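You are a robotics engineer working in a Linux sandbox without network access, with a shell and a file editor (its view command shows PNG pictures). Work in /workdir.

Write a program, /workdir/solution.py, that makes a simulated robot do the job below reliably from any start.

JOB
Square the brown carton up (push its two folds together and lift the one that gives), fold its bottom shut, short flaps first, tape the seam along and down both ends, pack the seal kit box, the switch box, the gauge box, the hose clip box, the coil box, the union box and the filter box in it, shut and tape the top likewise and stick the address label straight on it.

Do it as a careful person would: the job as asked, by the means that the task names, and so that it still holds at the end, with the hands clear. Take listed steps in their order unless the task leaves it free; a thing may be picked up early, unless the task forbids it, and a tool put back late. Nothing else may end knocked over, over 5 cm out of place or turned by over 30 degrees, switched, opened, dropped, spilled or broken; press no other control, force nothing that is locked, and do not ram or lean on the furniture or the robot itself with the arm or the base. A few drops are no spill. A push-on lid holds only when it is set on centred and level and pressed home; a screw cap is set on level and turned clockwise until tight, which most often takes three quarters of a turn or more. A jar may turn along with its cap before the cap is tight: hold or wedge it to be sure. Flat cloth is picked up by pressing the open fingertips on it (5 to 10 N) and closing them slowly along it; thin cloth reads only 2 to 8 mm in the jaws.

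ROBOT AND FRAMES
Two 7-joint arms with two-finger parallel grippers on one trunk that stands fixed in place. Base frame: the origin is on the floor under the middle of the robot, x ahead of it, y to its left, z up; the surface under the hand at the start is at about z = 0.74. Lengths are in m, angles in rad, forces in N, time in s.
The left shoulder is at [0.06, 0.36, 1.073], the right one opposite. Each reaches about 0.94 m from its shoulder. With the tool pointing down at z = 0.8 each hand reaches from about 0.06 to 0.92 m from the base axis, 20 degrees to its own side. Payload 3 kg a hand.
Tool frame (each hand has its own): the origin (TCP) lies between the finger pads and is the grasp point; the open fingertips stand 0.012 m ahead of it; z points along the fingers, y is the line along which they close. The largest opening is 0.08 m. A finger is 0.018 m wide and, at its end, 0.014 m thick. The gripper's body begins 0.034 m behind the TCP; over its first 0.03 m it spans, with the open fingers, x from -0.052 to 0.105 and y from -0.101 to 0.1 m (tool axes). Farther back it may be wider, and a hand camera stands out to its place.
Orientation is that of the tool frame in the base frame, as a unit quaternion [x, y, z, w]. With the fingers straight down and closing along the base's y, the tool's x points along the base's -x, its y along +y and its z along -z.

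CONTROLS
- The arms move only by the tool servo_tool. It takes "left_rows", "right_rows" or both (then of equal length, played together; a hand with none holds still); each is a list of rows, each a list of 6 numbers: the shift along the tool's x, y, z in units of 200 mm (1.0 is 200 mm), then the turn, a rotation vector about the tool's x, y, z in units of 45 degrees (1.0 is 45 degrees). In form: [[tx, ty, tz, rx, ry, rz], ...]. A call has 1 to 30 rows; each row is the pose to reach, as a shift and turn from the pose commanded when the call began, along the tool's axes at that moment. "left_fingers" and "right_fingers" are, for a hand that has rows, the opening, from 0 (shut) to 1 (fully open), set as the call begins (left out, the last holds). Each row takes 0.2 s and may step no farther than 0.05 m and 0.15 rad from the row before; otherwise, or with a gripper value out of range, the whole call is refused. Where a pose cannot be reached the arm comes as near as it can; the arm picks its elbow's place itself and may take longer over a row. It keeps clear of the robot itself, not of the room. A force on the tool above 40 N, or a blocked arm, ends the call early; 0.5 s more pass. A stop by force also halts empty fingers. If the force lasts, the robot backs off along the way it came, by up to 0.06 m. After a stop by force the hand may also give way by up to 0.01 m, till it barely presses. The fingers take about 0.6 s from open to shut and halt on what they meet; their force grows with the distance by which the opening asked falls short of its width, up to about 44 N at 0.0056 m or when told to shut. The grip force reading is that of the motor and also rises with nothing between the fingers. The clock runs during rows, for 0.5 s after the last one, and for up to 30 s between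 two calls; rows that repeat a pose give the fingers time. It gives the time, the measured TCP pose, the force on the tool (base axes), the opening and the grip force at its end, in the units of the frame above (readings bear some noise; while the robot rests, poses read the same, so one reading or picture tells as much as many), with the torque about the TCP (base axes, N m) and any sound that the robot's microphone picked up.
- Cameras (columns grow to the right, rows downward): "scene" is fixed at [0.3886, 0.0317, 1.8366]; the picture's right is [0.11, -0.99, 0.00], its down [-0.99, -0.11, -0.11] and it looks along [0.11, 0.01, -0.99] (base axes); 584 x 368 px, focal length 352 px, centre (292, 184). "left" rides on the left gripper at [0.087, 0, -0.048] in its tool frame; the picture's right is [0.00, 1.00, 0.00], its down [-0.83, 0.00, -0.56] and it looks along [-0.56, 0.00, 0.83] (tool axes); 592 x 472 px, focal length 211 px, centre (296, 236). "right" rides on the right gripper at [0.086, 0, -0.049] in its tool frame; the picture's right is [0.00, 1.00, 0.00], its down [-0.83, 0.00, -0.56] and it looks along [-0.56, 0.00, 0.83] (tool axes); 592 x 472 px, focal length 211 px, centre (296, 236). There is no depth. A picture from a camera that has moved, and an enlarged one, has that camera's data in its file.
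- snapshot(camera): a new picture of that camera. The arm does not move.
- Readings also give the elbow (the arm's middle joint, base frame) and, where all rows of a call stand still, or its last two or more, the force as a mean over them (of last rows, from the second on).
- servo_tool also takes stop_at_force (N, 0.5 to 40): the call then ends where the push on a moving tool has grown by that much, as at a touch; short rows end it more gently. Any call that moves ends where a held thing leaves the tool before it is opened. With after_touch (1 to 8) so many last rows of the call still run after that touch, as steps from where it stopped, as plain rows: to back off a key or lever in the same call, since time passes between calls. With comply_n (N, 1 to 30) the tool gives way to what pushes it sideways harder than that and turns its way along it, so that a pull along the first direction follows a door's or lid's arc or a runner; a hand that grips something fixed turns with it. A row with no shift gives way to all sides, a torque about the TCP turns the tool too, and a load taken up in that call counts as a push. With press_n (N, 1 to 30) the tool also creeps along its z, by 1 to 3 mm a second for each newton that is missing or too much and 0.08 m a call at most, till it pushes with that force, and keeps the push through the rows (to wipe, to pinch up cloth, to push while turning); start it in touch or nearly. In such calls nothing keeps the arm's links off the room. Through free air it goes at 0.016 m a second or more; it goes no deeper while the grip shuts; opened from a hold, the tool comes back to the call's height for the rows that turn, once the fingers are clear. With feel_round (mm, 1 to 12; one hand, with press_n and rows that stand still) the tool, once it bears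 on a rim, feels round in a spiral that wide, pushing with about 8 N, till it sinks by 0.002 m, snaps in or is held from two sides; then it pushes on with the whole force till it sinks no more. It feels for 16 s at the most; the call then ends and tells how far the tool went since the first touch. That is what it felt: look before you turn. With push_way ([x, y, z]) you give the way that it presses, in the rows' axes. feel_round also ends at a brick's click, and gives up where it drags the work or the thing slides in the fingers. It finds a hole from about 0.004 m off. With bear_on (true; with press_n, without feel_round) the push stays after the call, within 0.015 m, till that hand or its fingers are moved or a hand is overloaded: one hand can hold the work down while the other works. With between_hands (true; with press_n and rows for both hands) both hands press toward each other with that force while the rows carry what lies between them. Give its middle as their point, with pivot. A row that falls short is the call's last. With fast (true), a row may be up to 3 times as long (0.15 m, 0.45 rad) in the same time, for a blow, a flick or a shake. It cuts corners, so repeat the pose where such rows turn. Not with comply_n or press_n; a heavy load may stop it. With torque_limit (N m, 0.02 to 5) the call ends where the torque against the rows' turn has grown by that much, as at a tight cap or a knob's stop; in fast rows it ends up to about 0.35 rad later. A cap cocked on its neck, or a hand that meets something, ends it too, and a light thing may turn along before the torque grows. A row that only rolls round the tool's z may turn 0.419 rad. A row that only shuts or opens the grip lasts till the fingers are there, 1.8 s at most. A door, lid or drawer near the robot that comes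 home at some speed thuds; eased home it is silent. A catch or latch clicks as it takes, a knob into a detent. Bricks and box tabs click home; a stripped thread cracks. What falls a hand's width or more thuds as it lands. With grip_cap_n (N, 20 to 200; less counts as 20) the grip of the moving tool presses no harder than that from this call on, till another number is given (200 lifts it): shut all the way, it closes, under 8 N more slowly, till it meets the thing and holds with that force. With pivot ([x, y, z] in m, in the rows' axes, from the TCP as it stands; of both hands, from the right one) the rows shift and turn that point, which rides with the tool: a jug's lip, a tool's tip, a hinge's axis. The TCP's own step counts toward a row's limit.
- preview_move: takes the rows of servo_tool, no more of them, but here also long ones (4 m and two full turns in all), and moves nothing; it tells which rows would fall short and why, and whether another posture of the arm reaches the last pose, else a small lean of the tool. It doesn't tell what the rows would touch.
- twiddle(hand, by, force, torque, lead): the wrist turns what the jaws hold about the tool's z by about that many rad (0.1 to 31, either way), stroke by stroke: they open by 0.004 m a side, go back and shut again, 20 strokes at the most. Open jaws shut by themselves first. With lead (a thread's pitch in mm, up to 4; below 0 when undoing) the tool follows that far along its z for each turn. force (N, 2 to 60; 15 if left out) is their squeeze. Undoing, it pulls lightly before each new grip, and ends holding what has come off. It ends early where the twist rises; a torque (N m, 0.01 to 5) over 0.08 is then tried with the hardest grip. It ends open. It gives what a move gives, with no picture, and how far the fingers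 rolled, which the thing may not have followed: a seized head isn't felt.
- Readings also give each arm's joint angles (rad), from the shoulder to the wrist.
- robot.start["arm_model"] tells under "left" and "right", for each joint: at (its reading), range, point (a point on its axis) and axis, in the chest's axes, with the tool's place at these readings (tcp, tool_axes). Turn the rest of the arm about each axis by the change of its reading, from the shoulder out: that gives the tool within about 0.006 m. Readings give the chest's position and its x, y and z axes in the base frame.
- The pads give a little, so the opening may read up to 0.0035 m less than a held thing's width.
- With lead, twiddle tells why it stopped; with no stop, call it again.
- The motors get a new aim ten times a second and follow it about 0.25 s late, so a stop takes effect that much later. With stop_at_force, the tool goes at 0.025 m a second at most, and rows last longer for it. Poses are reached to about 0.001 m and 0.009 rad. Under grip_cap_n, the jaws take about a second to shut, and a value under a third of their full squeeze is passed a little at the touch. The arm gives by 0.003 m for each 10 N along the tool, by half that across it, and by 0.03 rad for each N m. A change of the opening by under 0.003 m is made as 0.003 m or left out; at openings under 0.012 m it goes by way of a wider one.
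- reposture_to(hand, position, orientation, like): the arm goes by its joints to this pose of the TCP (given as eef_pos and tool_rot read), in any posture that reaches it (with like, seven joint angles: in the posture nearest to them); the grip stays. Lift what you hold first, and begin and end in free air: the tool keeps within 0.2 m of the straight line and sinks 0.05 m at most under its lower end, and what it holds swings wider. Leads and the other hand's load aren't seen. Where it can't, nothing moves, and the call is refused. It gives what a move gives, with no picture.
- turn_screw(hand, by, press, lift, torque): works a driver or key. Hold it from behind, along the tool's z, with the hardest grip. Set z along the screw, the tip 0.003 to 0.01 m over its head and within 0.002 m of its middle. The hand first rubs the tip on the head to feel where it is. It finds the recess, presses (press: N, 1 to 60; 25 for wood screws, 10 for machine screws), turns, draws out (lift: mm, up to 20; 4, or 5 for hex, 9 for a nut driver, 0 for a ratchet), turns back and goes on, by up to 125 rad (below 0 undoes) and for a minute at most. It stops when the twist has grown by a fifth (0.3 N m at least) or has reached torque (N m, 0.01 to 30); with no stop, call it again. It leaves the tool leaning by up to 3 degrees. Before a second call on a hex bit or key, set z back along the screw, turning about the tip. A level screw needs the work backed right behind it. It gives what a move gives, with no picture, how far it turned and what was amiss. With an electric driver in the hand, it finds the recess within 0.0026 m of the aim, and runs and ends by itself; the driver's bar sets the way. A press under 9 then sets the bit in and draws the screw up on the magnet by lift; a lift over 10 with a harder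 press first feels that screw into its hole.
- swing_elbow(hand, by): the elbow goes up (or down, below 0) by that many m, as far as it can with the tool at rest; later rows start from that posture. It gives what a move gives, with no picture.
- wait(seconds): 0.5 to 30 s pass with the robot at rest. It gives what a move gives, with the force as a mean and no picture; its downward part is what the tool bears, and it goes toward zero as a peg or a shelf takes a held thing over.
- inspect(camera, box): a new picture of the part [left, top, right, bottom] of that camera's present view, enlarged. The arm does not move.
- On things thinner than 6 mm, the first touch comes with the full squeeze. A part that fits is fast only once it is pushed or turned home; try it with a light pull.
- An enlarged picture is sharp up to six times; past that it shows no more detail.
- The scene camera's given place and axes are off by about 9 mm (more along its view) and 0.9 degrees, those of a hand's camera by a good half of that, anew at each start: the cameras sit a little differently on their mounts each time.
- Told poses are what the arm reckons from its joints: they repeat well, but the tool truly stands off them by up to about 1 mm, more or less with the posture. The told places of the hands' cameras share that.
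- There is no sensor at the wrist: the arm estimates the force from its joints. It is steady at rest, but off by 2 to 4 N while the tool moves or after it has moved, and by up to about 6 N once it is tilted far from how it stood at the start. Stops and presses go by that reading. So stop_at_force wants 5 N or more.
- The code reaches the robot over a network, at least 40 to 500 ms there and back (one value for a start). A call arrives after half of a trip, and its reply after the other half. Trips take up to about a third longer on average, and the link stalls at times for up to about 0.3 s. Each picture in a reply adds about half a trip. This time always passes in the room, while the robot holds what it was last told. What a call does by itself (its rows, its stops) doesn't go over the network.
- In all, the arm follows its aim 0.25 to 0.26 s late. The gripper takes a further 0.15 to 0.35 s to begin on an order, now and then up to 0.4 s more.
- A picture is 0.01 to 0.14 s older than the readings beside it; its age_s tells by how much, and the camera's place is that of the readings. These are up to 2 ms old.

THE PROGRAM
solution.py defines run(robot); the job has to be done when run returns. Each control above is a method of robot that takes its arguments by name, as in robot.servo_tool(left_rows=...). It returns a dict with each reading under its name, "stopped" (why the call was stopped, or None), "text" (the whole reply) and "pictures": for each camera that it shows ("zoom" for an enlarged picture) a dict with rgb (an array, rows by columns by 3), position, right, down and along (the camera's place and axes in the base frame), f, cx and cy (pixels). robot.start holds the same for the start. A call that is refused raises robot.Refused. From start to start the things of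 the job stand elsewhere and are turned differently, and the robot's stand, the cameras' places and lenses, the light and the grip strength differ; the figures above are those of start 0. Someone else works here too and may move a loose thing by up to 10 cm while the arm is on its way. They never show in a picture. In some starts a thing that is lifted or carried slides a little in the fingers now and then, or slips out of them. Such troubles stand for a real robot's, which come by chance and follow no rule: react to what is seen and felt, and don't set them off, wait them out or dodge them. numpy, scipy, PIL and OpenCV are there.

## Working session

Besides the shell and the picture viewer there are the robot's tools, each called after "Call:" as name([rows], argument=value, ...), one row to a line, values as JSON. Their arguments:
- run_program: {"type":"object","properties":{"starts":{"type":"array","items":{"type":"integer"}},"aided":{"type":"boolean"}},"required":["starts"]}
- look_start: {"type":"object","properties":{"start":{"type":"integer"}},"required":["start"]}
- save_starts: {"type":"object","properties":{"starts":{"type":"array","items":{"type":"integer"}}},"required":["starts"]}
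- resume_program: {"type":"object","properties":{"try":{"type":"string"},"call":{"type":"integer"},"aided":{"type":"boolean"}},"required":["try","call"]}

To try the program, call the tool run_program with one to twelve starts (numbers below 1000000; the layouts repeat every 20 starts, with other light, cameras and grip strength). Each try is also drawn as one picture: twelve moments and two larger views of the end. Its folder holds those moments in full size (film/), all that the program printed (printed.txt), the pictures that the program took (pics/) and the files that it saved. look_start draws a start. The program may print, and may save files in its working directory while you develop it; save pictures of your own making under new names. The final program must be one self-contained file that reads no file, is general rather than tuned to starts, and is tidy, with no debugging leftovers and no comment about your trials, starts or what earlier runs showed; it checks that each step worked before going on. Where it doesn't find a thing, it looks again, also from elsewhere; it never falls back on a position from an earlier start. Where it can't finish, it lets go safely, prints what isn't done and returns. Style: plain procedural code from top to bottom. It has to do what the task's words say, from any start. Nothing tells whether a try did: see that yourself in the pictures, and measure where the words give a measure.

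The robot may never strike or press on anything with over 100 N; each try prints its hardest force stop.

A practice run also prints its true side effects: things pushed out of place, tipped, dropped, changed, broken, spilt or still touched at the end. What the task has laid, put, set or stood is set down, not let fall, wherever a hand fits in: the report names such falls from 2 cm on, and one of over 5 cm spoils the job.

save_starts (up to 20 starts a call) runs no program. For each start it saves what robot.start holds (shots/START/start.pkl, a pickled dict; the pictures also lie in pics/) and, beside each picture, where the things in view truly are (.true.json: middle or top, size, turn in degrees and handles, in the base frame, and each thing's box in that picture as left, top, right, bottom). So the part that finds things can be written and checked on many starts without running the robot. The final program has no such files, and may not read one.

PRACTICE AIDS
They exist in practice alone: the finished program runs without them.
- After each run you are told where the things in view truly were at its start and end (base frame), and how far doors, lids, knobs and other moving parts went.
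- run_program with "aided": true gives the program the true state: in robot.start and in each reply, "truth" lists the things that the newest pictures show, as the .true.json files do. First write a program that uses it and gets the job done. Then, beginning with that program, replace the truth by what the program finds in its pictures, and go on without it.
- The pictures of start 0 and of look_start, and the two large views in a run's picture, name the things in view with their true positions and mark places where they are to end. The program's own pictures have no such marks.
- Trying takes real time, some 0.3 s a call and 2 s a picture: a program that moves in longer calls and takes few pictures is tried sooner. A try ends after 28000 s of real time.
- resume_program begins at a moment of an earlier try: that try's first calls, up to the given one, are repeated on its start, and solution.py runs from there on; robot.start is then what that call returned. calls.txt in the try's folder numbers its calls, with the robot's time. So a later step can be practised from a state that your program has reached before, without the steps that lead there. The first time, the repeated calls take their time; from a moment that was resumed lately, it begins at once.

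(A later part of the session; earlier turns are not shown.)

```bash
cd /workdir; cat src/a_base.py src/b_const.py
```

```text
"""Square a carton, tape its bottom, pack seven boxes, tape its top and label it.

Poses are 4 x 4 matrices in the base frame, lengths are in metres and angles in degrees.
The carton's frame lies on the floor under its middle, with x along the seam and z up.
"""
from contextlib import suppress
from itertools import chain, islice

import cv2
import numpy as np
from scipy.optimize import least_squares
from scipy.spatial.transform import Rotation

HANDS = {"left": 1, "right": -1}
X, Y, Z = np.eye(3)
TABLE = 0.74
state = {}


class Failed(Exception):
    """A move or a step could not be done."""


class GivenUp(Exception):
    """A step could not be done in several tries."""


# ---------------------------------------------------------------- geometry

def sin(degrees):
    return np.sin(np.radians(degrees))


def cos(degrees):
    return np.cos(np.radians(degrees))


def unit(vector):
    return np.asarray(vector, float) / np.linalg.norm(vector)


def wrap(degrees, period=360.0):
    return (degrees + period / 2) % period - period / 2


def shift(x, y, z):
    pose = np.eye(4)
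    pose[:3, 3] = x, y, z
    return pose


def turn(axis, degrees):
    cross = np.array([[0, -axis[2], axis[1]], [axis[2], 0, -axis[0]], [-axis[1], axis[0], 0]])
    pose = np.eye(4)
    pose[:3, :3] += sin(degrees) * cross + (1 - cos(degrees)) * cross @ cross
    return pose


def ground(x, y, yaw):
    return shift(x, y, 0) @ turn(Z, yaw)


def yaw_of(pose):
    return np.degrees(np.arctan2(pose[1, 0], pose[0, 0]))


def carry(pose, points):
    return np.asarray(points, float) @ pose[:3, :3].T + pose[:3, 3]


def raised(pose, height):
    return shift(0, 0, height) @ pose


def tool(position, along, camera):
    """A hand pose with the fingers pointing along one direction and the camera toward another."""
    z = unit(along)
    y = unit(np.cross(z, camera))
    pose = shift(*position)
    pose[:3, :3] = np.column_stack([np.cross(y, z), y, z])
    return pose


def down(x, y, z, yaw=0.0):
    """A hand pose with the fingers straight down; at yaw 0 the camera is on the robot's side."""
    return shift(x, y, z) @ turn(Z, yaw) @ tool([0, 0, 0], -Z, -X)


def twist(start, end):
    """The rotation vector from one pose to another, in the axes of the first."""
    return Rotation.from_matrix(start[:3, :3].T @ end[:3, :3]).as_rotvec()


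def apart(start, end):
    return np.linalg.norm(end[:3, 3] - start[:3, 3]), np.linalg.norm(twist(start, end))


def blend(start, end, part):
    pose = shift(*(start[:3, 3] + part * (end[:3, 3] - start[:3, 3])))
    pose[:3, :3] = start[:3, :3] @ Rotation.from_rotvec(part * twist(start, end)).as_matrix()
    return pose


def steps(first, last, count):
    return np.linspace(first, last, count + 1)[1:]


# ---------------------------------------------------------------- arms

def call(control, **arguments):
    try:
        reply = getattr(state["robot"], control)(**arguments)
    except state["robot"].Refused as refusal:
        raise Failed(f"the robot refused a move ({refusal})") from refusal
    state["reply"] = {**state["reply"], **reply}
    return reply


def pose_of(hand):
    pose = shift(*state["reply"][hand + "_eef_pos"])
    pose[:3, :3] = Rotation.from_quat(state["reply"][hand + "_tool_rot"]).as_matrix()
    return pose


def opening(hand):
    return state["reply"][hand + "_gripper_width"]


def force_on(hand):
    return np.array(state["reply"][hand + "_ft_force"], float)


def holds(hand):
    """Whether the fingers are shut on something."""
    return state["grips"][hand] == 0 and opening(hand) > 0.008


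def move(paths, step=0.045, grip=None, touch=None):
    """Lead hands through lists of poses together, by at most `step` a row (one value or one a pose).

    With `touch` the move ends where the push has grown by that many newtons, and tells if it did.
    """
    count = max(len(path) for path in paths.values())
    paths = {hand: [state["aim"][hand]] + list(path) + [path[-1]] * (count - len(path))
             for hand, path in paths.items()}
    rows = []
    for index, limit in enumerate(np.broadcast_to(step, count)):
        gaps = np.array([apart(path[index], path[index + 1]) for path in paths.values()])
        pieces = int(np.ceil(max(1, gaps[:, 0].max() / limit, gaps[:, 1].max() / min(0.14, 14 * limit))))
        rows += [{hand: blend(path[index], path[index + 1], part) for hand, path in paths.items()}
                 for part in steps(0, 1, pieces)]
    while rows:
        aim = state["aim"]
        size = next((index for index, row in enumerate(rows[:30])
                     if any(apart(aim[hand], row[hand])[1] > 2.8 for hand in row)), 30)
        batch, rows = rows[:size], rows[size:]
        arguments = {} if touch is None else {"stop_at_force": touch}
        for hand in paths:
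            back = np.linalg.inv(aim[hand])
            arguments[hand + "_rows"] = [[*map(float, (back @ row[hand])[:3, 3] / 0.2),
                                          *map(float, twist(aim[hand], row[hand]) / (np.pi / 4))] for row in batch]
            if grip is not None:
                arguments[hand + "_fingers"] = state["grips"][hand] = float(np.clip(grip / 0.08, 0, 1))
        stopped = call("servo_tool", **arguments)["stopped"]
        misses = np.array([apart(pose_of(hand), batch[-1][hand]) for hand in paths])
        astray = misses[:, 0].max() > 0.018 or misses[:, 1].max() > 0.09
        aim.update({hand: pose_of(hand) for hand in (HANDS if stopped else paths)} if stopped or astray else batch[-1])
        if stopped and touch is not None:
            return True
        if stopped or astray:
            raise Failed(stopped or "a hand fell short of its pose")
    return False


def go(hand, *poses, **options):
    return move({hand: poses or [state["aim"][hand]]}, **options)


def set_grip(hand, width):
    go(hand, *[state["aim"][hand]] * 4, grip=width)


def arm_chain(hand, joints):
    """The hand's pose at these joint angles (rad), and how it changes with each of them."""
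    model, chest = state["arms"][hand], state["chest"]
    pose, points, axes = chest, [], []
    for point, axis, change in zip(model["point"], model["axis"], joints - model["at"]):
        points.append(carry(pose, point))
        axes.append(pose[:3, :3] @ axis)
        swing = turn(axis, np.degrees(change))
        swing[:3, 3] = point - swing[:3, :3] @ point
        pose = pose @ swing
    pose = pose @ tool(model["tcp"], model["tool_axes"][2], model["tool_axes"][0])
    axes = np.array(axes)
    return pose, np.vstack([np.cross(axes, pose[:3, 3] - points).T, 0.3 * axes.T])


def solve_arm(hand, goal, joints, rounds, pull):
    """Joint angles near the given ones that reach a pose, and how much room they leave (below 0: none)."""
    low, high = state["arms"][hand]["range"].T
    for remaining in range(rounds, -1, -1):
        pose, slopes = arm_chain(hand, joints)
        error = np.r_[goal[:3, 3] - pose[:3, 3], 0.3 * pose[:3, :3] @ twist(pose, goal)]
        if not remaining:
            break
        inverse = slopes.T @ np.linalg.inv(slopes @ slopes.T + 1e-4 * np.eye(6))
        change = inverse @ error
        if remaining > 3:
            strain = 3 * ((2 * joints - low - high) / (high - low)) ** 5 + joints * np.eye(7)[2]
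            change -= pull * (np.eye(7) - inverse @ slopes) @ strain
        joints = np.clip(joints + change / max(1, np.abs(change).max() / 0.3), low, high)
    room = min(np.minimum(joints - low, high - joints).min(), 5 * np.linalg.svd(slopes)[1][-1], 0.45)
    return joints, room if np.linalg.norm(error) < 0.003 else -np.linalg.norm(error)


def plan_posture(hand, path, wrist_over=False):
    """The posture at the first pose of a path that leaves the joints most room all along it."""
    seeds = [[0.3, 0.3, 0, 2, forearm, 1.2, roll] for forearm in (0, 1.5, -1.5) for roll in (-2.5, -0.8, 1.0)]
    if wrist_over:
        seeds += [[1.2, 1.2, -1.15, 1.9, 2.5, 0.6, -3], [0, 0.7, 0.1, 1.9, -2.2, 0.5, 0.9], [1, 1.2, -1, 2, 0, -0.2, -0.5]]
    best, tried = (-9.0, -9.0, None), []
    for seed in seeds:
        first, room = solve_arm(hand, path[0], np.array(seed, float), 30, 0.02 if wrist_over else 0.15)
        if room < 0 or any(np.abs(first - other).max() < 0.3 for other in tried):
            continue
        tried.append(first)
        joints = first
        for start, end in zip(path, path[1:]):
            distance, angle = apart(start, end)
            for part in steps(0, 1, 1 + int(max(distance / 0.1, angle / 0.4))):
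                joints, here = solve_arm(hand, blend(start, end, part), joints, 5, 0.1)
                room = min(room, here)
        merit = room - 0.04 * abs(first[2]) - 0.02 * abs(first[4]) - 0.01 * abs(first[6] + 0.8)
        if merit > best[0]:
            best = merit, room, first
    return best[1:]


def travel(hand, *path, wrist_over=False):
    """Swing the arm through free air to the first pose of a path, in a posture that suits the rest."""
    joints = plan_posture(hand, path, wrist_over)[1]
    if joints is None:
        raise Failed(f"the {hand} arm cannot reach its place")
    quaternion = Rotation.from_matrix(path[0][:3, :3]).as_quat()
    stopped = call("reposture_to", hand=hand, position=path[0][:3, 3].tolist(),
                   orientation=quaternion.tolist(), like=joints.tolist())["stopped"]
    state["aim"][hand] = pose_of(hand)
    if stopped:
        raise Failed(stopped)


def rest_pose(hand):
    """Where a hand waits: high beside the work, with the carton in its camera's view."""
    x, y = state["spot"]
    return shift(x - 0.09, y + 0.27 * HANDS[hand], TABLE + 0.42) @ turn(X, -15 * HANDS[hand]) @ down(0, 0, 0)


def visit(hand, pose):
    distance, angle = apart(pose_of(hand), pose)
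    if distance > 0.012 or angle > 0.06:
        travel(hand, pose)


def park(*hands):
    for hand in hands or HANDS:
        visit(hand, rest_pose(hand))


def begin(robot):
    start = robot.start
    chest = tool(start["chest position"], start["chest axes"][2], start["chest axes"][0])
    arms = {hand: {key: np.array(value, float) for key, value in model.items()}
            for hand, model in start["arm_model"].items()}
    for model in arms.values():
        model["axis"] /= np.linalg.norm(model["axis"], axis=1, keepdims=True)
    state.clear()
    state.update(robot=robot, reply=start, chest=chest, arms=arms, spot=(0.5, -0.1), greys={}, boxes={},
                 grips=dict.fromkeys(HANDS, 1.0), mounts=dict.fromkeys(HANDS, np.eye(4)))
    state["aim"] = {hand: pose_of(hand) for hand in HANDS}


# ---------------------------------------------------------------- the things

CARD, FLAP, SLOT = 0.0035, 0.086, 0.003
HALF_LONG, HALF_SHORT = 0.12, 0.0853
FLAT_RACK = 2.1                                         # angle between the walls of the flat carton
BOTTOM_RIM, TOP_RIM = TABLE + 0.1865, TABLE + 0.1025    # height of the long flaps' creases, for either end up
CAMERA_OFFSET = 0.0265                                  # a hand fits in the carton this far off its middle
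GUN_GRIP, ROLLER, ROLL = 0.055, (0.2327, -0.0364), (0.13, 0.0265)    # from the middle of the gun's handle
ROLLER_RADIUS, ROLL_RADIUS = 0.0115, 0.0543
FEEDER_TOP = TABLE + 0.075
TAPING_YAW, PACKING_YAW, LABEL_YAW = 28, -26, -15

# "stow": the lane, the box's distance from the seam, the hand's lean, the height of what the box
# rests on, and the opening to which the fingers spread to push the box to the carton's end.
BOXES = {
    "seal kit box": {"colour": "orange", "size": (0.090, 0.052, 0.024), "stow": (1, 0.032, 25, 0.0035, 0)},
    "switch box": {"colour": "purple", "size": (0.072, 0.042, 0.028), "stow": (1, 0.036, 25, 0.031, 0.08)},
    "gauge box": {"colour": "white", "size": (0.055, 0.055, 0.036), "stow": (-1, 0.047, 25, 0.0035, 0.066)},
    "hose clip box": {"colour": "red", "size": (0.060, 0.048, 0.030), "stow": (-1, 0.037, 0, 0.0035, 0)},
    "coil box": {"colour": "blue", "size": (0.052, 0.046, 0.040), "stow": (1, 0.034, 0, 0.0035, 0)},
    "union box": {"colour": "green", "size": (0.058, 0.040, 0.026), "stow": (1, 0.034, 0, 0.0435, 0)},
    "filter box": {"colour": "yellow", "size": (0.042, 0.042, 0.038), "stow": (-1, 0.034, 0, 0.0335, 0)},
}


# ---------------------------------------------------------------- room for the hands

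def block(pose, *half_size):
    return np.linalg.inv(pose), np.array(half_size)


def box_block(name, box):
    half = np.array(BOXES[name]["size"]) / 2
    return block(raised(box, TABLE + half[2]), *half)


def carton_block(carton, height):
    return block(raised(carton, TABLE + height / 2), 0.13, 0.095, height / 2)


def fixed_blocks():
    """The table, the label feeder, and the leaflet that leans back at the table's far side."""
    leaflet = shift(state["leaflet"], 0.1, TABLE) @ turn(Y, 27) @ shift(0.05, 0, 0.15)
    return [block(shift(0.6, 0, TABLE - 0.5), 1, 1, 0.5), block(leaflet, 0.05, 0.5, 0.15),
            block(state["feeder"] @ shift(0.014, 0, TABLE), 0.073, 0.062, FEEDER_TOP - TABLE + 0.012)]


def hand_blocks(hand):
    """The gripper's body, its camera and the wrist."""
    pose = state["aim"][hand]
    return [block(pose @ shift(0, 0, -0.065), 0.032, 0.104, 0.035), block(pose @ shift(0, 0, -0.2), 0.055, 0.055, 0.1),
            block(pose @ shift(CAMERA_OFFSET, 0, -0.065), 0.079, 0.03, 0.035)]


def clearance(points, blocks):
    return min((np.abs(carry(back, points)) - half).max(axis=1).min() for back, half in blocks)


def grid_points(half_x, half_y, heights, count=5):
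    spread = np.linspace(-1, 1, count)
    return np.array([[half_x * x, half_y * y, z] for x in spread for y in spread for z in heights])


def hand_points(gap):
    """Points on the fingers, the gripper's body and the camera, in the hand's frame."""
    fingers = [[x, side * (gap / 2 + thick), z] for x in (-0.009, 0, 0.009) for side in (1, -1)
               for thick, z in ((0, 0.012), (0.014, 0.012), (0.024, -0.015))]
    return np.vstack([fingers, grid_points(0.032, 0.1, (-0.034, -0.09)),
                      grid_points(0.0785, 0.03, (-0.034, -0.09)) + CAMERA_OFFSET * X])


def skim(path, points, blocks, margin=0.02):
    """Raise the poses of a path just enough that the hand and its load pass over what is in the way."""
    heights = [next((height for height in np.arange(0, 0.35, 0.01)
                     if clearance(carry(raised(pose, height), points), blocks) > margin), 0.35) for pose in path]
    return [raised(pose, max(height - 0.03 * max(0, abs(index - other) - 1) for other, height in enumerate(heights)))
            for index, pose in enumerate(path)]
```

```bash
cd /workdir; cat src/c_steps.py
```

```text
# ---------------------------------------------------------------- the carton's walls

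def both(pose_for, *values):
    """Paths for the two hands from a function of the hand's side and each of the values."""
    return {hand: [pose_for(side, value) for value in values] for hand, side in HANDS.items()}


def travel_both(paths):
    for hand, path in paths.items():
        travel(hand, *path)


def square_up(flat, first, goal):
    """Squeeze the two folds together, lift the right one, and bend the walls past square so that they stay."""
    def frame(angle):
        return blend(flat, goal, np.clip((angle - first - 13) / max(3, 68 - first), 0, 1))

    def lifting(angle, squeeze, lean=8):
        fold = shift(0, -HALF_LONG - 0.17 * cos(angle) - CARD * sin(angle) + squeeze,
                     TABLE + 0.0036 + 0.17 * sin(angle))
        return frame(angle) @ fold @ turn(X, -lean) @ down(0, -0.0125, 0.0055)

    def backing(angle, squeeze):
        climb = max(angle, 48)
        across = 0.066 * (cos(48) - cos(climb)) + CARD * (sin(climb) - sin(48))
        up = 0.066 * (sin(climb) - sin(48)) + CARD * (cos(climb) - cos(48)) + np.interp(angle, [6, 15], [0, 0.0014])
        return frame(angle) @ down(0, HALF_LONG + 0.009 - squeeze + across, TABLE + 0.0142 + up, -90)

    def bending(angle, lean, depth):
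        edge = shift(0, -0.0305 - 0.17 * cos(angle), TABLE + 0.007 + 0.17 * sin(angle) - depth)
        return goal @ edge @ turn(X, -lean) @ down(0, -0.095, -0.034)

    def fingers(side, angle, squeeze=None):
        if squeeze is None:
            squeeze = np.interp(angle, [15, 30, 50, 70], [0.0108, 0.008, 0.004, 0.0013])
        return backing(angle, squeeze) if side > 0 else lifting(angle, squeeze)

    def beside(*heights):
        return both(lambda side, height: raised(fingers(side, first, -0.006), height), *heights)

    opened = both(fingers, *[angle for angle in (*steps(2, 20, 12), *steps(20, 86, 16)) if angle > first])
    travel_both({hand: beside(0.16, 0)[hand] + opened[hand][-1:] for hand in HANDS})
    move(beside(0.08), grip=0)
    confirm_carton(*HANDS)
    move(beside(0.012, 0), step=[0.03, 0.002])
    move(both(fingers, first), step=0.003)
    move(opened)
    go("right", lifting(86, 0.0013, 20), bending(86, 28, 0.013), step=[0.006, 0.003])
    left = state["aim"]["left"]
    go("left", shift(0, 0.04, 0.06) @ left, shift(0, 0.17, 0.2) @ left)
    go("right", *[bending(angle, np.interp(angle, [100, 125], [28, 35]), np.interp(angle, [100, 140], [0.013, 0.005]))
                  for angle in steps(86, 133, 16)])
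    call("wait", seconds=20)
    go("right", *[bending(angle, 35, 0.003) for angle in steps(133, 88.5, 24)])
    right = state["aim"]["right"]
    go("right", raised(right, 0.02), shift(0, -0.08, 0.12) @ right, step=[0.005, 0.045])
    park()


def clamp_paths(*stations, pitch=10):
    """Both hands' paths with their fingertips on either side of a point, given with a roll and half their distance."""
    return {hand: [middle @ turn(Y, roll) @ shift(0, side * half_gap, 0)
                   @ tool([0, 0, 0], [0, -side * cos(pitch), -sin(pitch)], Z) @ shift(-0.006, 0, -0.012)
                   for middle, roll, half_gap in stations] for hand, side in HANDS.items()}


def quarter_turn(start, end, rolls, half_width, lift, spread):
    """Clamp the carton between the hands, lift it, roll it by a right angle and set it down."""
    first, last = rolls
    tight, near, loose = half_width - 0.005, half_width + 0.008, half_width + 0.035
    top = blend(raised(start, lift), raised(end, lift), 0)
    top[2, 3] = max(start[2, 3], end[2, 3]) + lift
    over = raised(end, top[2, 3] - end[2, 3])
    move(clamp_paths((start, first, loose), (start, first, near), (start, first, tight)),
         step=[0.045, 0.012, 0.002], grip=spread)
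    move(clamp_paths((raised(start, 0.02), first, tight), (top, first, tight)), step=[0.008, 0.02])
    move(clamp_paths(*[(blend(top, over, part), first + part * (last - first), tight) for part in steps(0, 1, 16)]))
    move(clamp_paths((raised(end, 0.012), last, tight), (end, last, tight), (end, last, near), (end, last, loose)),
         step=[0.02, 0.002, 0.004, 0.015])


def tip_over(start, end, rolls, half_width, lift, spread=0.06):
    """One quarter turn, from the hands' waiting places and back."""
    wide = half_width + 0.08
    course = clamp_paths((raised(start, 0.17), rolls[0], wide), (start, rolls[0], half_width),
                         (raised(end, lift), np.mean(rolls), half_width), (end, rolls[1], half_width))
    travel_both(course)
    confirm_carton(*HANDS)
    quarter_turn(start, end, rolls, half_width, lift, spread)
    move(clamp_paths((raised(end, 0.17), rolls[1], wide)))
    park()


def stand_up(sleeve, goal):
    """Turn the lying sleeve so that the flaps which point at the robot point up."""
    height = TABLE + 0.138
    above_middle = height - TABLE - HALF_SHORT - CARD
    tip_over(sleeve @ shift(-0.008, -0.003, height), goal @ shift(above_middle, 0, TABLE + 0.144),
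             (-45, 45), HALF_LONG + CARD, 0.075)


def slide_across(carton, turned, goal):
    """Turn the carton and slide it sideways between the fingertips, with the hands steep to keep above the feeder."""
    def path(*stations):
        return clamp_paths(*[(raised(pose, TOP_RIM - 0.013), 0, HALF_SHORT + CARD + gap) for pose, gap in stations], pitch=50)

    travel_both(path((raised(carton, 0.15), 0.05), (carton, 0), (goal, 0)))
    confirm_carton(*HANDS)
    move(path((carton, 0.035), (carton, 0.008), (carton, -0.001)), step=[0.03, 0.012, 0.002], grip=0.06)
    move(path(*[(blend(carton, turned, part), -0.001) for part in steps(0, 1, 12)], (goal, -0.001)), step=0.01)
    move(path((goal, 0.008), (goal, 0.03), (raised(goal, 0.15), 0.05)), step=[0.004, 0.015, 0.045])
    park()


def push_along(carton, distance):
    """Push the upright carton along its seam with one hand's open fingers."""
    def behind(gap, height):
        return carton @ down(-np.sign(distance) * (HALF_LONG + CARD + 0.009 + gap), 0, TOP_RIM - 0.012 + height)

    stroke = abs(distance) + 0.001
    path = [behind(0.012, 0.15), behind(0.012, 0), behind(-stroke, 0), behind(0.008 - stroke, 0), behind(0.008 - stroke, 0.15)]
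    hand = max(HANDS, key=lambda hand: plan_posture(hand, path)[0])
    travel(hand, *path)
    confirm_carton(*HANDS)
    go(hand, *path[1:], step=[0.012, 0.005, 0.005, 0.02], grip=0.07)
    park()


def shift_carton(carton, goal, rim):
    """Move a carton that has no flap to hold it by, without turning it over."""
    start = ground(*carton[:2, 3], np.clip(yaw_of(carton), -33, 33))
    along, across, _ = carry(np.linalg.inv(goal), carton[:3, 3])
    if rim == BOTTOM_RIM:
        tip_over(raised(start, TABLE + 0.136), raised(goal, TABLE + 0.136), (10, 10), HALF_SHORT + CARD, 0.02)
    elif abs(across) > 0.007 or apart(carton, goal)[1] > 0.1:
        slide_across(start, goal @ shift(along, across, 0), goal @ shift(along, 0, 0))
    else:
        push_along(carton, -along)


def turn_on_end(carton, goal):
    tip_over(carton @ shift(-0.03, 0, TABLE + 0.136), goal @ shift(0, 0, TABLE + 0.1535),
             (-45, 45), HALF_SHORT + CARD, 0.06)


def turn_upright(on_end, goal):
    tip_over(on_end @ shift(-0.035, 0, TABLE + 0.1685), goal @ shift(0.045, 0, TABLE + 0.0875),
             (-85, 5), HALF_SHORT + CARD, 0.045)


def swivel(carton, goal, rim):
    """Pinch an upright long flap with the left hand and slide the carton round to a new place."""
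    options = []
    for side in (1, -1):
        for yaw in (0, 180):
            pinch = down(0, side * (HALF_SHORT + CARD / 2), rim + FLAP - 0.014, yaw)
            path = [raised(carton @ pinch, 0.1)] + [blend(carton, goal, part) @ pinch for part in (0, 0.5, 1)]
            options.append((plan_posture("left", path)[0], len(options), pinch, path))
    pinch, path = max(options)[2:]
    travel("left", *path)
    confirm_carton("right")
    go("left", path[0], path[1], step=0.02, grip=0.045)
    set_grip("left", 0)
    distance, angle = apart(carton, goal)
    go("left", *[blend(carton, goal, part) @ pinch for part in steps(0, 1, 2 + int(angle / 0.09 + distance / 0.015))])
    set_grip("left", 0.045)
    go("left", raised(goal @ pinch, 0.12))
    park()


# ---------------------------------------------------------------- flaps

def flap_push(frame, hinge, side, angle, reach, gap=0.0, along=0.0):
    """Shut fingers, leaning outward, on the outside of a flap whose hinge runs along the frame's x."""
    half_width, height = hinge
    hand = tool([0, 0, 0], [0, -side, -1], -X)
    normal = np.array([0, side * cos(angle), sin(angle)])
    clear = CARD + gap + 0.012 * abs(normal @ hand[:3, 2]) + 0.0115 * abs(normal @ hand[:3, 1])
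    point = [along, side * (half_width - reach * sin(angle)), height + reach * cos(angle)] + clear * normal
    return frame @ shift(*point) @ hand


def fold_pair(frame, hinge, along, furthest, seconds):
    """Fold two opposite flaps together, hold them till the creases take, and let them rise again."""
    def push(side, angle, gap=0.0):
        return flap_push(frame, hinge, side, angle, np.interp(angle, [45, 90, 135], [0.061, 0.05, 0.04]), gap, along)

    hover = both(lambda side, height: raised(push(side, 0, 0.07), height), 0.11)
    course = both(push, 0, furthest)
    travel_both({hand: hover[hand] + course[hand] for hand in HANDS})
    confirm_carton(*HANDS)
    move(both(lambda side, gap: push(side, 0, gap), 0.03, 0.008), step=[0.045, 0.015], grip=0)
    move(both(push, *steps(-4, furthest, 26)))
    call("wait", seconds=seconds)
    move(both(push, *steps(furthest, 30, 10)))
    move(hover)
    park()


def fold_short_flaps(carton, rim, seconds):
    across = carton @ turn(Z, 90 if yaw_of(carton) < 0 else -90)
    fold_pair(across, (HALF_LONG, rim - CARD), 0.028, 110, seconds)


def fold_long_flaps(carton, rim):
    fold_pair(carton, (HALF_SHORT, rim), 0.0, 92, 10)


def crease_short_flaps(carton):
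    """Bend both short flaps far into the empty carton with the gripper's body, so that they rest level."""
    def at(height):
        return carton @ down(0, -CAMERA_OFFSET, BOTTOM_RIM + height - 0.034, -90)

    travel("left", at(0.2), at(-0.047))
    confirm_carton(*HANDS)
    go("left", at(0.12), at(0.05), at(-0.0465), step=[0.045, 0.012, 0.005], grip=0)
    call("wait", seconds=15)
    go("left", at(0.015), at(0.2), step=[0.004, 0.03])
    park()


def fold_top_long_flaps(carton):
    """The left hand keeps the short flaps down till the right one has brought a long flap over them."""
    def holding(height, back=0.0):
        hand = tool([0, -0.006, TOP_RIM + 0.0137 + height], [0, -sin(27), -cos(27)], -Y)
        return carton @ hand @ shift(0, 0, -back)

    def leading(angle, gap=0.0):
        lean = np.interp(angle, [50, 85], [80, 45])
        hand = tool([0, 0, 0], [0, sin(lean), -cos(lean)], Z)
        normal = np.array([0, -cos(angle), sin(angle)])
        reach = np.interp(angle, [0, 20, 40, 50, 70], [0.07, 0.065, 0.052, 0.046, 0.05])
        clear = CARD + gap + 0.012 * abs(normal @ hand[:3, 2]) + 0.008 * abs(normal @ hand[:3, 0])
        return carton @ shift(*([0.05, reach * sin(angle) - HALF_SHORT, TOP_RIM + reach * cos(angle)] + clear * normal)) @ hand

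    def following(angle, gap=0.0):
        return flap_push(carton, (HALF_SHORT, TOP_RIM), 1, angle, np.interp(angle, [45, 90], [0.065, 0.05]), gap, -0.03)

    travel("left", holding(0.15), holding(0))
    confirm_carton(*HANDS)
    go("left", holding(0.045), holding(-0.004), step=[0.02, 0.005], grip=0.08)
    travel("right", raised(leading(0, 0.08), 0.12), leading(0), leading(90))
    go("right", leading(0, 0.05), leading(0, 0.008), step=[0.045, 0.015], grip=0.08)
    go("right", *[leading(angle) for angle in steps(-4, 50, 16)])
    go("left", holding(0.01), holding(0.03, 0.02), holding(0.16, 0.03), step=[0.005, 0.01, 0.04])
    go("right", *[leading(angle) for angle in steps(50, 90, 10)], leading(90, -0.004))
    travel("left", raised(following(0, 0.07), 0.13), following(0), following(90))
    go("left", following(0, 0.03), following(0, 0.008), step=[0.045, 0.015], grip=0)
    go("left", *[following(angle) for angle in steps(-4, 92, 24)])
    call("wait", seconds=10)
    angles = steps(90, 30, 10)
    move({"left": [following(angle) for angle in angles] + [raised(following(0, 0.05), 0.12)],
          "right": [leading(angle) for angle in angles] + [raised(leading(0, 0.05), 0.14)]})
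    park()


# ---------------------------------------------------------------- tape

def gun_grasp(gun):
    return gun @ down(GUN_GRIP, 0, TABLE + 0.027)


def gun_points():
    """Points on the hand and the tape gun in it, in the hand's frame."""
    rounds = [(ROLLER, 0.014), (ROLL, ROLL_RADIUS), ((-0.055, 0), 0.014), ((0, 0), 0.014), ((0.195, 0), 0.03)]
    gun = [[GUN_GRIP - u - radius * cos(angle), v + radius * sin(angle), z]
           for (u, v), radius in rounds for angle in range(0, 360, 30) for z in (-0.031, 0.027)]
    return np.vstack([carry(turn(Y, state["gun tilt"]), gun), hand_points(0.022)])


def swing_gun(lying, standing, parts):
    """Carry the gun between a pose over its place and one at the carton, wide of the left hand and low over the rest."""
    def between(part, lag):
        pose = blend(lying, standing, 1 - (1 - part) ** 2)
        pose[1:3, 3] = lying[1:3, 3] + (standing - lying)[1:3, 3] * (part ** lag, part)
        return pose

    carton = carton_block(state["carton"], (TOP_RIM if state["lie"] == "upright" else BOTTOM_RIM) + CARD - TABLE)
    points = gun_points()
    for lag in np.linspace(1, 1.6, 5):
        path = skim([between(part, lag) for part in parts], points, fixed_blocks() + [carton])
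        if clearance(np.vstack([carry(pose, points) for pose in path]), hand_blocks("left")) > 0.055:
            break
    go("right", *path, between(parts[-1], 1), step=0.035)


def take_gun():
    """Take the tape gun by its handle, looking at it from above and once more from close by."""
    travel("right", raised(gun_grasp(state["gun"]), 0.25), gun_grasp(state["gun"]))
    see_gun()
    go("right", raised(gun_grasp(state["gun"]), 0.1), grip=0.05)
    confirm_gun()
    grasp = gun_grasp(state["gun"])
    go("right", raised(grasp, 0.035), step=0.03)
    if go("right", grasp, step=0.006, touch=12):
        raise Failed("the fingers came down on something at the tape gun")
    set_grip("right", 0)
    if not 0.016 < opening("right") < 0.026:
        raise Failed("the fingers did not close on the tape gun's handle")
    state.setdefault("gun home", state["gun"])
    state.update({"gun tilt": 0, "gun level": handle_tilt()})
    go("right", raised(grasp, 0.025), step=0.01)


def lay_gun_down():
    """Put the tape gun back where it was first taken."""
    grasp = gun_grasp(state["gun home"])
    swing_gun(raised(grasp, 0.025), state["aim"]["right"], steps(1, 0, 20))
    go("right", raised(grasp, 0.015), step=0.02)
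    go("right", raised(grasp, -0.003), step=0.004, touch=8)
    set_grip("right", 0.05)
    state["gun"] = state.pop("gun home")
    go("right", raised(grasp, 0.25))


def steadying(carton, top, height):
    """The left hand's open fingertips on the left edge of the shut carton."""
    return carton @ tool([0.02, 0.074, top + 0.0135 + height], [0, -sin(22), -cos(22)], Y)


def run_tape(carton, rim):
    """Roll tape up the far end, along the seam and down the near end, and tip the blade through it."""
    top, end = rim + CARD, HALF_LONG + CARD + ROLLER_RADIUS

    def gun(x, height, lean):
        """The hand's pose with the roller at x and a height over the top, and the handle leaning up from level."""
        roller = tool([x, 0, top + height], Y, [-cos(lean), 0, sin(lean)])
        return carton @ roller @ shift(ROLLER[0] - GUN_GRIP, -ROLLER[1], 0) @ turn(Y, -state["gun tilt"])

    def roll(*stations):
        go("right", *[gun(*station[:3]) for station in stations], step=[station[3] for station in stations])

    def feel_top():
        """The roller's height when it just touches the top, which depends on where the handle is held."""
        for _ in range(2):
            if not go("right", gun(0.114, ROLLER_RADIUS - 0.01, 92), step=0.002, touch=6):
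                raise Failed("the roller does not meet the carton")
            height = pose_of("right")[2, 3] - gun(0.114, 0, 92)[2, 3]
            if height < ROLLER_RADIUS + 0.005:
                break
        return height

    def holding(height):
        return carton @ down(-0.08, 0, top + 0.012 + height)

    def aside(pose, x, y):
        return carton @ shift(x, y, 0) @ np.linalg.inv(carton) @ pose

    travel("left", holding(0.16), holding(0))
    confirm_carton(*HANDS)
    go("left", holding(0.06), holding(-0.008), step=[0.03, 0.005], grip=0.08)
    take_gun()
    swing_gun(state["aim"]["right"], gun(end + 0.025, 0.04, 92), steps(0, 1, 20))
    for height in (-0.055, -0.055):
        see_gun_tilt()
        roll((end + 0.012, height, 92, 0.02))
    roll((end - 0.013, -0.055, 92, 0.004), (end - 0.013, -0.008, 92, 0.006))
    roll((end - 0.004, 0.022, 92, 0.004), (0.114, 0.022, 92, 0.004), (0.114, 0.018, 92, 0.002))
    level = feel_top()
    go("left", holding(-0.008), step=0.003)
    roll((0.114, level - 0.003, 92, 0.002), (0.025, level - 0.0035, 98, 0.008))
    go("left", holding(0.03), carton @ down(-0.08, 0.14, top + 0.11), step=[0.01, 0.04])
    go("left", aside(steadying(carton, top, 0.1), -0.05, 0.09), steadying(carton, top, 0.02),
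       steadying(carton, top, -0.010), step=[0.045, 0.03, 0.003], grip=0.06)
    see_gun_tilt()
    wall = -HALF_LONG - CARD - level
    roll((-0.04, level - 0.003, 70, 0.008), (-0.116, level - 0.005, 45, 0.006))
    roll((wall - 0.012, level + 0.002, 30, 0.005), (wall - 0.012, -0.014, 12, 0.005), (wall + 0.005, -0.014, 12, 0.003))
    roll((wall + 0.005, -0.04, 12, 0.005), (wall + 0.006, -0.072, 24, 0.005))
    roll((wall + 0.003, -0.072, 52, 0.004), (wall - 0.028, -0.072, 50, 0.005))
    go("right", aside(state["aim"]["right"], 0, -0.14), aside(gun(-0.025 - end, -0.06, 85), 0, -0.14), step=0.03)
    lay_gun_down()
    go("left", steadying(carton, top, 0.03), aside(steadying(carton, top, 0.15), 0, 0.1), step=[0.01, 0.045])
    park()


# ---------------------------------------------------------------- boxes

def box_grasps(name, box):
    """The ways to take a box across its width, offset so that it lands in its lane."""
    size, (_, lane_y, _, _, _) = BOXES[name]["size"], BOXES[name]["stow"]
    yaws = (0, 180) if size[0] - size[1] > 0.003 else (0, 90, 180, 270)
    return [box @ turn(Z, yaw) @ down(CAMERA_OFFSET - lane_y, 0, TABLE + size[2]) for yaw in yaws]


def upright_path(start, end, first_yaw, last_yaw):
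    """Level poses from one point to another, turning about the vertical between two given yaws."""
    count = 1 + int(max(abs(last_yaw - first_yaw) / 8, apart(start, end)[0] / 0.025))
    return [down(*(start[:3, 3] + part * (end[:3, 3] - start[:3, 3])), first_yaw + part * (last_yaw - first_yaw))
            for part in steps(0, 1, count)]


def hand_yaw(pose):
    """The yaw of an upright left hand, unwrapped to the range of its wrist."""
    return wrap(yaw_of(pose @ np.linalg.inv(down(0, 0, 0))) + 70) - 70


def way_to_carton(name, grasp):
    """The hand's path, at the height of its grasp, to the box's lane in the carton."""
    lane, carton = BOXES[name]["stow"][0], state["carton"] if state["lie"] == "upright" else spot(PACKING_YAW)
    end = carton @ shift(0, lane * CAMERA_OFFSET, grasp[2, 3])
    return upright_path(grasp, end, hand_yaw(grasp), yaw_of(carton) + 90 * lane)


def in_carton(pose):
    local = (np.linalg.inv(state["carton"]) @ pose)[:3, 3]
    return state["lie"] == "upright" and (np.abs(local) < (HALF_LONG, HALF_SHORT, TOP_RIM + FLAP + 0.04)).all()


def leave_carton():
    """Lift the left hand out of the open carton, by way of its middle."""
    local = np.linalg.inv(state["carton"]) @ state["aim"]["left"]
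    lane = np.sign(local[1, 3])
    middle = state["carton"] @ down(0, lane * CAMERA_OFFSET, TABLE + 0.16, 90 * lane)
    go("left", state["carton"] @ raised(local, max(0, TABLE + 0.085 - local[2, 3])), middle, raised(middle, 0.105),
       step=[0.015, 0.015, 0.03])


def stow_box(name, box, grasp, blocks):
    """Carry the held box into the carton, set it down in its lane and push it to the end if it goes there."""
    (length, width, height), (lane, _, lean, support, push) = BOXES[name]["size"], BOXES[name]["stow"]

    def at(x, z, tilt=0):
        return state["carton"] @ shift(x, lane * CAMERA_OFFSET, z) @ turn(Y, tilt) @ down(0, 0, 0, 90 * lane)

    x = -0.031 if lean else 0.0
    low = max(TABLE + 0.033 + 0.002 * bool(lean), TABLE + support + height * cos(lean) + width / 2 * sin(lean) + 0.002)
    load = carry(np.linalg.inv(grasp) @ box, grid_points(length / 2, width / 2, [TABLE], 3))
    path = skim([grasp] + way_to_carton(name, grasp), np.vstack([load, hand_points(width)]), blocks)
    go("left", raised(grasp, 0.02), *path, step=[0.012] + [0.04] * len(path))
    confirm_carton("right")
    go("left", at(0, TABLE + 0.16), at(x, low + 0.05, lean), at(x, low + 0.015, lean), at(x, low, lean),
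       step=[0.03, 0.012, 0.02, 0.004])
    set_grip("left", width + 0.012)
    del state["box home"]
    go("left", at(x + 0.02 * sin(lean), low + 0.025, lean), step=0.01)
    if push:
        go("left", at(0.003, TABLE + support + height + 0.025), step=0.02)
        set_grip("left", 0)
        go("left", at(0.003, TABLE + 0.034), at(-0.006, TABLE + 0.034), step=[0.01, 0.004])
        for gap in steps(0, push, 4):
            go("left", grip=gap)
        go("left", at(0, TABLE + 0.06), step=0.01)
    leave_carton()


# ---------------------------------------------------------------- label

def label_pinch(back=0.0, height=0.0):
    tip = tool([-0.034 - back, 0, FEEDER_TOP + 0.018 + height], [cos(40), 0, -sin(40)], -Y)
    return state["label"] @ tip @ shift(0, 0, -0.012)


def label_over(carton, x, height):
    """The hand that holds the label steeply over the right flap, the label's crease at x and this height."""
    crease = tool([x - 0.015, -0.044, TOP_RIM + CARD + height], [cos(60), 0, -sin(60)], -Y)
    return carton @ crease @ shift(0, 0, -0.034)


def take_label(carton):
    """Pinch the end that overhangs the feeder, lift the label off and bring it beside the carton."""
    travel("right", label_pinch(0.03, 0.08), label_pinch(0.03), label_pinch(), label_pinch(0.03, 0.2), wrist_over=True)
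    confirm_label()
    go("right", label_pinch(0.03), label_pinch(0, -0.008), label_pinch(), step=[0.03, 0.008, 0.004], grip=0.05)
    set_grip("right", 0)
    go("right", label_pinch(0, 0.03), label_pinch(0.03, 0.2), step=[0.006, 0.025])
    with suppress(Failed):
        park("right")
    with suppress(Failed):
        travel("right", shift(0, -0.1, 0) @ label_over(carton, 0.045, 0.18), label_over(carton, 0.045, 0.07),
               label_over(carton, -0.04, 0), label_over(carton, -0.04, 0.15))


def lay_label(carton):
    """Touch the label's far end down, unroll it toward the hand and draw the fingers off the glue."""
    top = TOP_RIM + CARD
    travel("right", state["feeder"] @ down(-0.08, 0, TABLE + 0.28))
    see_label()
    travel("left", steadying(carton, top, 0.14), steadying(carton, top, 0))
    confirm_carton("left")
    go("left", steadying(carton, top, 0.02), steadying(carton, top, -0.008), step=[0.04, 0.003], grip=0.06)
    take_label(carton)
    go("right", label_over(carton, 0.045, 0.1), step=0.025)
    go("right", *[label_over(carton, 0.076 - 0.076 * cos(angle), 0.076 * sin(angle) + 0.002)
                  for angle in steps(70, 0, 18)], step=0.02)
    set_grip("right", 0.03)
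    go("right", label_over(carton, -0.015, -0.004), label_over(carton, -0.045, -0.004), label_over(carton, -0.055, 0.03),
       label_over(carton, -0.055, 0.15), step=[0.004, 0.004, 0.006, 0.03])
    go("left", steadying(carton, top, 0.03), shift(0, 0.08, 0) @ steadying(carton, top, 0.15), step=[0.01, 0.045])
    park()


def press_label(label):
    """Dab the label down from end to end."""
    def at(x, height):
        return label @ down(x, 0, TOP_RIM + CARD + 0.012 + height)

    travel("right", at(0.046, 0.15), at(0.046, 0), at(-0.046, 0))
    go("right", at(0.046, 0.015), grip=0.035)
    for x in (0.046, 0.028, 0, -0.028, -0.046):
        go("right", at(x, 0.012), at(x, -0.004), at(x, -0.004), at(x, 0.012), step=[0.02, 0.004, 0.004, 0.008])
    go("right", at(-0.046, 0.15))
    park()
```

```bash
cd /workdir; cat src/e_job.py
```

```text
# ---------------------------------------------------------------- the work place

def spot(yaw):
    return ground(*state["spot"], yaw)


def taping_spot(rim):
    """Where the right hand stays clear of the leaflet at the far end, and the gun of the arm's base at the near one."""
    x = min(0.545, state["leaflet"] - (0.2 if rim == BOTTOM_RIM else 0.24))
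    return ground(x, max(state["spot"][1], 2.3 * (0.545 - x) - 0.18), TAPING_YAW)


def choose_spot():
    """The work place: well on the table, clear of the tape gun, and where both arms reach well."""
    state["spot"] = (float(np.clip(state["edge"] + 0.135, 0.48, 0.54)),
                     float(np.clip(state["gun"][1, 3] + 0.33, -0.18, -0.1)))


# ---------------------------------------------------------------- boxes

def grasp_width(name, box, grasp):
    return float(np.abs(box[:3, :2].T @ grasp[:3, 1]) @ BOXES[name]["size"][:2])


def finger_gap(width):
    return min(0.08, width + 0.018)


def any_grasps(name, box):
    size = BOXES[name]["size"]
    return [box @ turn(Z, yaw) @ shift(0, 0, TABLE + size[2] - 0.004) @ turn(Y, lean) @ down(0, 0, 0)
            for yaw in (0, 180, 90, 270) if yaw % 180 == 0 or size[0] < 0.065 for lean in (0, 15, 28)]


def reach_path(grasp, onward):
    """Poses that the arm has to get to in one posture: over a box, at it, and on with it."""
    return [raised(grasp, TABLE + 0.265 - grasp[2, 3]), grasp, *onward]


def over_carton(name, grasp):
    return [raised(pose, 0.15) for pose in way_to_carton(name, grasp)[::-6][::-1]]


def best_grasp(name, box, packing, blocks):
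    """Of the grasps that the left arm reaches, the one with most room round the hand; None if none has any."""
    grasps, rated = (box_grasps if packing else any_grasps)(name, box), []
    for index, grasp in enumerate(grasps):
        gap = finger_gap(grasp_width(name, box, grasp))
        room = clearance(np.vstack([carry(raised(grasp, height), hand_points(gap)) for height in (0, 0.05)]), blocks)
        if room > 0.002:
            slack, joints = plan_posture("left", reach_path(grasp, over_carton(name, grasp) if packing else []))
            if slack > 0.07 and abs(solve_arm("left", grasp, joints, 8, 0.1)[0][2]) < 1.1:
                rated.append((min(room, 0.012) + 0.02 * min(slack, 0.3) - 0.001 * grasp[0, 0] - 0.03 * grasp[2, 2], -index))
    return grasps[-max(rated)[1]] if rated else None


def other_boxes(name):
    return [box_block(other, box) for other, box in state["boxes"].items() if other != name]


def pick_box(name, grasp, onward):
    """Take a box, looking at it once more from close above. Gives its pose and the grasp."""
    box = state["boxes"][name]
    offset, width = np.linalg.inv(box) @ grasp, grasp_width(name, box, grasp)
    travel("left", *reach_path(grasp, onward))
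    go("left", raised(grasp, 0.075), grip=finger_gap(width))
    box = confirm_box(name)
    grasp = box @ offset
    go("left", raised(grasp, 0.03), step=0.02)
    if go("left", grasp, step=0.005, touch=12):
        raise Failed(f"the fingers came down on something at the {name}")
    set_grip("left", 0)
    if not -0.006 < opening("left") - width < 0.003:
        raise Failed(f"the fingers did not close on the {name}")
    state["box home"] = grasp
    return box, grasp


def set_box_down(goal):
    """Carry the held box low over the table, let go of it with the hand at a given pose, and rise."""
    start = state["aim"]["left"]
    height = max(start[2, 3] - goal[2, 3], 0.06)
    go("left", raised(start, goal[2, 3] + height - start[2, 3]), raised(goal, height), raised(goal, 0.012), raised(goal, 0.001),
       step=[0.015, 0.03, 0.02, 0.004])
    set_grip("left", finger_gap(opening("left")))
    del state["box home"]
    go("left", raised(goal, 0.2), step=0.03)


def return_box():
    """Bring the held box back to where it was taken, by way of the middle if it is in the carton."""
    if in_carton(state["aim"]["left"]):
        leave_carton()
    set_box_down(state["box home"])


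def free_way(name, grasp):
    """A shift that takes a box to the left of the work, out of the way and far from the other boxes."""
    box = state["boxes"][name]
    others = np.array([pose[:2, 3] for other, pose in state["boxes"].items() if other != name] + [[9, 9]])
    places = [(x, y) for x in np.arange(state["edge"] + 0.06, state["leaflet"] - 0.13, 0.015)
              for y in np.arange(state["spot"][1] + 0.27, state["side"] - 0.06, 0.015)]
    places.sort(key=lambda place: 0.03 * np.hypot(place[0] - 0.5, place[1] - 0.25)
                - min(np.linalg.norm(others - place, axis=1).min(), 0.11))
    for x, y in places[:120:3]:
        way = shift(x - box[0, 3], y - box[1, 3], 0)
        if plan_posture("left", reach_path(grasp, [way @ grasp]))[0] > 0.07 and not in_the_way(name, way @ box):
            return way
    raise Failed(f"there is no free place for the {name}")


def move_aside(name, blocks):
    grasp = best_grasp(name, state["boxes"][name], False, blocks + other_boxes(name))
    if grasp is None:
        raise Failed(f"no room to grasp the {name}")
    way = free_way(name, grasp)
    box, grasp = pick_box(name, grasp, [way @ grasp])
    set_box_down(way @ grasp)
    state["boxes"][name] = way @ box


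def in_the_way(name, box):
    """Whether a box lies where the carton is to be worked on, or where it could not be taken later."""
    flat, low = state["carton"], [TABLE + 0.01]
    sleeve, finger = grid_points(0.137, 0.125, low, 15), grid_points(0.012, 0.012, low) + 0.133 * Y
    swept = [carry(blend(flat, spot(0), part), np.vstack([sleeve, finger])) for part in steps(0, 1, 10)]
    swept += [carry(spot(yaw), grid_points(0.135, 0.1, low, 15)) for yaw in range(0, 180, 20)]
    swept += [carry(blend(spot(yaw), taping_spot(BOTTOM_RIM), part), grid_points(0.135, 0.1, low, 15))
              for yaw in (0, 90) for part in steps(0, 1, 4)]
    if clearance(np.vstack([carry(flat, finger)] + swept), [box_block(name, box)]) < 0.004:
        return True
    later = [box_block(other, state["boxes"][other]) for other in list(BOXES)[list(BOXES).index(name) + 1:]]
    return best_grasp(name, box, True, fixed_blocks() + later + [carton_block(spot(PACKING_YAW), 0.19)]) is None


def pack_box(name):
    place_carton(spot(PACKING_YAW), TOP_RIM)
    blocks = fixed_blocks() + [carton_block(state["carton"], 0.19)]
    grasp = best_grasp(name, state["boxes"][name], True, blocks + other_boxes(name))
    if grasp is None:
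        move_aside(name, blocks)
    else:
        stow_box(name, *pick_box(name, grasp, over_carton(name, grasp)), blocks + other_boxes(name))


def is_packed(name):
    if see_inside(name):
        del state["boxes"][name]
        return True
    see_box(name)
    return False


def is_aside(name):
    see_box(name)
    return not in_the_way(name, state["boxes"][name])


# ---------------------------------------------------------------- trying and checking

def withdraw(hand):
    """Let go and lift the hand clear of the work."""
    pose = state["aim"][hand]
    if pose[2, 3] < TABLE + 0.33:
        set_grip(hand, min(0.08, opening(hand) + 0.015))
        if hand == "left" and in_carton(pose):
            leave_carton()
            pose = state["aim"][hand]
        back = pose @ shift(0, 0, -0.025)
        go(hand, back, raised(back, max(0, TABLE + 0.33 - back[2, 3])), step=[0.008, 0.025])
    park(hand)


def back_off():
    """Put down what the hands hold, and bring them to their waiting places."""
    if holds("right") and "gun home" in state:
        with suppress(Failed):
            go("right", raised(state["aim"]["right"], 0.03), step=0.01)
        with suppress(Failed):
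            withdraw("left")
        with suppress(Failed):
            lay_gun_down()
    if holds("right") and "gun home" in state:
        with suppress(Failed):
            grasp = gun_grasp(state["gun home"])
            travel("right", raised(grasp, 0.2), grasp)
            lay_gun_down()
    if holds("left") and "box home" in state:
        with suppress(Failed):
            return_box()
    for hand in ("right", "left"):
        with suppress(Failed):
            withdraw(hand)


def carry_out(task, step, done):
    """Do a step, and again if need be, till the cameras show that it worked."""
    for _ in range(5):
        try:
            step()
        except Failed as failure:
            print(f"While trying to {task}: {failure}.")
            back_off()
        if done():
            return
    raise GivenUp(f"could not {task}")


def stands_at(goal, within):
    carton = state["carton"]
    return apart(carton, goal)[0] < within and abs(wrap(yaw_of(carton) - yaw_of(goal), 180)) < 7


def face_like(goal):
    """Of the standing carton's two frames, half a turn apart, take the one nearer to the goal."""
    if abs(wrap(yaw_of(goal) - yaw_of(state["carton"]))) > 90:
        state.update(carton=state["carton"] @ turn(Z, 180), flaps=state["flaps"][[1, 0, 3, 2]])
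    return state["carton"]


def place_carton(goal, rim, within=0.012):
    """Bring the standing carton to a pose: by a long flap while they stand up, else between the hands."""
    def step():
        (swivel if max(state["flaps"][2:]) < 20 else shift_carton)(face_like(goal), goal, rim)

    if not stands_at(goal, within):
        carry_out("bring the carton into place", step, lambda: see_carton({state["lie"]: goal}) and stands_at(goal, within))
    return face_like(goal)


def work_at(task, goal, rim, action, done, within=0.012):
    """Do something to the standing carton at a given pose, and look at the outcome."""
    carry_out(task, lambda: action(place_carton(goal, rim, within)),
              lambda: see_carton({state["lie"]: state["carton"]}) and done())


# ---------------------------------------------------------------- the job

def survey():
    carry_out("find the flat carton", calibrate, lambda: "carton" in state)
    views = [overview(hand) for hand in HANDS]
    see_table(views)
    views = [views[0], *views_round("left", box_field(), (-90,), 0.36)]
    for name in BOXES:
        state["boxes"][name] = find_box(name, views)
        if state["boxes"][name] is None:
            see_box(name)
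    see_gun()
    see_label()
    choose_spot()


def clear_space():
    for name in BOXES:
        if in_the_way(name, state["boxes"][name]):
            carry_out(f"move the {name} aside", lambda: move_aside(name, fixed_blocks()), lambda: is_aside(name))


def square_carton():
    carry_out("square the carton up", lambda: square_up(state["carton"], min(state["rack"], 78), spot(0)),
              lambda: see_carton({"lying": spot(0)}) and abs(state["rack"] - 90) < 8)


def stand_carton():
    carry_out("stand the carton bottom up", lambda: stand_up(state["carton"], spot(0)),
              lambda: see_carton({"bottom up": spot(90), "lying": spot(0)}) == "bottom up")


def shut_bottom():
    def fold_long(carton):
        if max(state["flaps"][2:]) < 20:
            crease_short_flaps(carton)
        fold_long_flaps(carton, BOTTOM_RIM)

    work_at("fold the short bottom flaps", spot(90), BOTTOM_RIM,
            lambda carton: fold_short_flaps(carton, BOTTOM_RIM, 3), lambda: min(state["flaps"][:2]) > 30)
    work_at("fold the long bottom flaps", taping_spot(BOTTOM_RIM), BOTTOM_RIM, fold_long,
            lambda: min(state["flaps"][2:]) > 30)


def return_gun():
    take_gun()
    lay_gun_down()
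    park()


def tape_seam(end, rim):
    work_at(f"tape the {end}", taping_spot(rim), rim, lambda carton: run_tape(carton, rim),
            lambda: min(state["flaps"][2:]) > 75 and see_tape(rim))
    if "gun home" in state:
        carry_out("put the tape gun back", return_gun, lambda: "gun home" not in state)


def tape_bottom():
    tape_seam("bottom", BOTTOM_RIM)


def turn_over():
    carry_out("tip the carton on its end", lambda: turn_on_end(place_carton(spot(0), BOTTOM_RIM), spot(0)),
              lambda: see_carton({"on end": spot(0), "bottom up": spot(0)}) == "on end")
    carry_out("stand the carton upright", lambda: turn_upright(state["carton"], spot(PACKING_YAW)),
              lambda: see_carton({"upright": spot(PACKING_YAW), "on end": spot(0)}) == "upright")


def pack_boxes():
    for name in BOXES:
        carry_out(f"pack the {name}", lambda: pack_box(name), lambda: is_packed(name))


def shut_top():
    state["spot"] = state["spot"][0], -0.08
    work_at("fold the short top flaps", spot(-90), TOP_RIM,
            lambda carton: fold_short_flaps(carton, TOP_RIM, 15), lambda: min(state["flaps"][:2]) > 30)
    folding_spot = ground(max(taping_spot(TOP_RIM)[0, 3], 0.525), state["spot"][1], TAPING_YAW)
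    work_at("fold the long top flaps", folding_spot, TOP_RIM, fold_top_long_flaps,
            lambda: min(state["flaps"][2:]) > 30)


def tape_top():
    tape_seam("top", TOP_RIM)


def stick_label():
    goal = taping_spot(TOP_RIM) @ turn(Z, LABEL_YAW - TAPING_YAW)
    work_at("stick the label on", goal, TOP_RIM, lay_label, see_label_on_carton, 0.035)
    work_at("press the label down", goal, TOP_RIM, lambda _: press_label(state["label"]), see_label_on_carton, 0.1)
    offset = np.linalg.inv(state["carton"]) @ state["label"]
    if abs(wrap(yaw_of(offset), 180)) > 8 or abs(offset[0, 3]) > 0.06 or abs(offset[1, 3]) > 0.054:
        raise Failed("the label is not straight on the carton")


STAGES = [
    ("looking the table over", survey),
    ("making room", clear_space),
    ("squaring the carton up", square_carton),
    ("standing it bottom up", stand_carton),
    ("folding the bottom shut", shut_bottom),
    ("taping the bottom", tape_bottom),
    ("turning the carton over", turn_over),
    ("packing the boxes", pack_boxes),
    ("folding the top shut", shut_top),
    ("taping the top", tape_top),
    ("sticking the label on", stick_label),
]


def run(robot):
    begin(robot)
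    for index, (_, stage) in enumerate(STAGES):
        try:
            stage()
        except Exception as failure:
            back_off()
            print(f"Stopped: {failure}. Not done: {', '.join(name for name, _ in STAGES[index:])}.")
            return
    print("The carton is packed, taped and labelled.")
```

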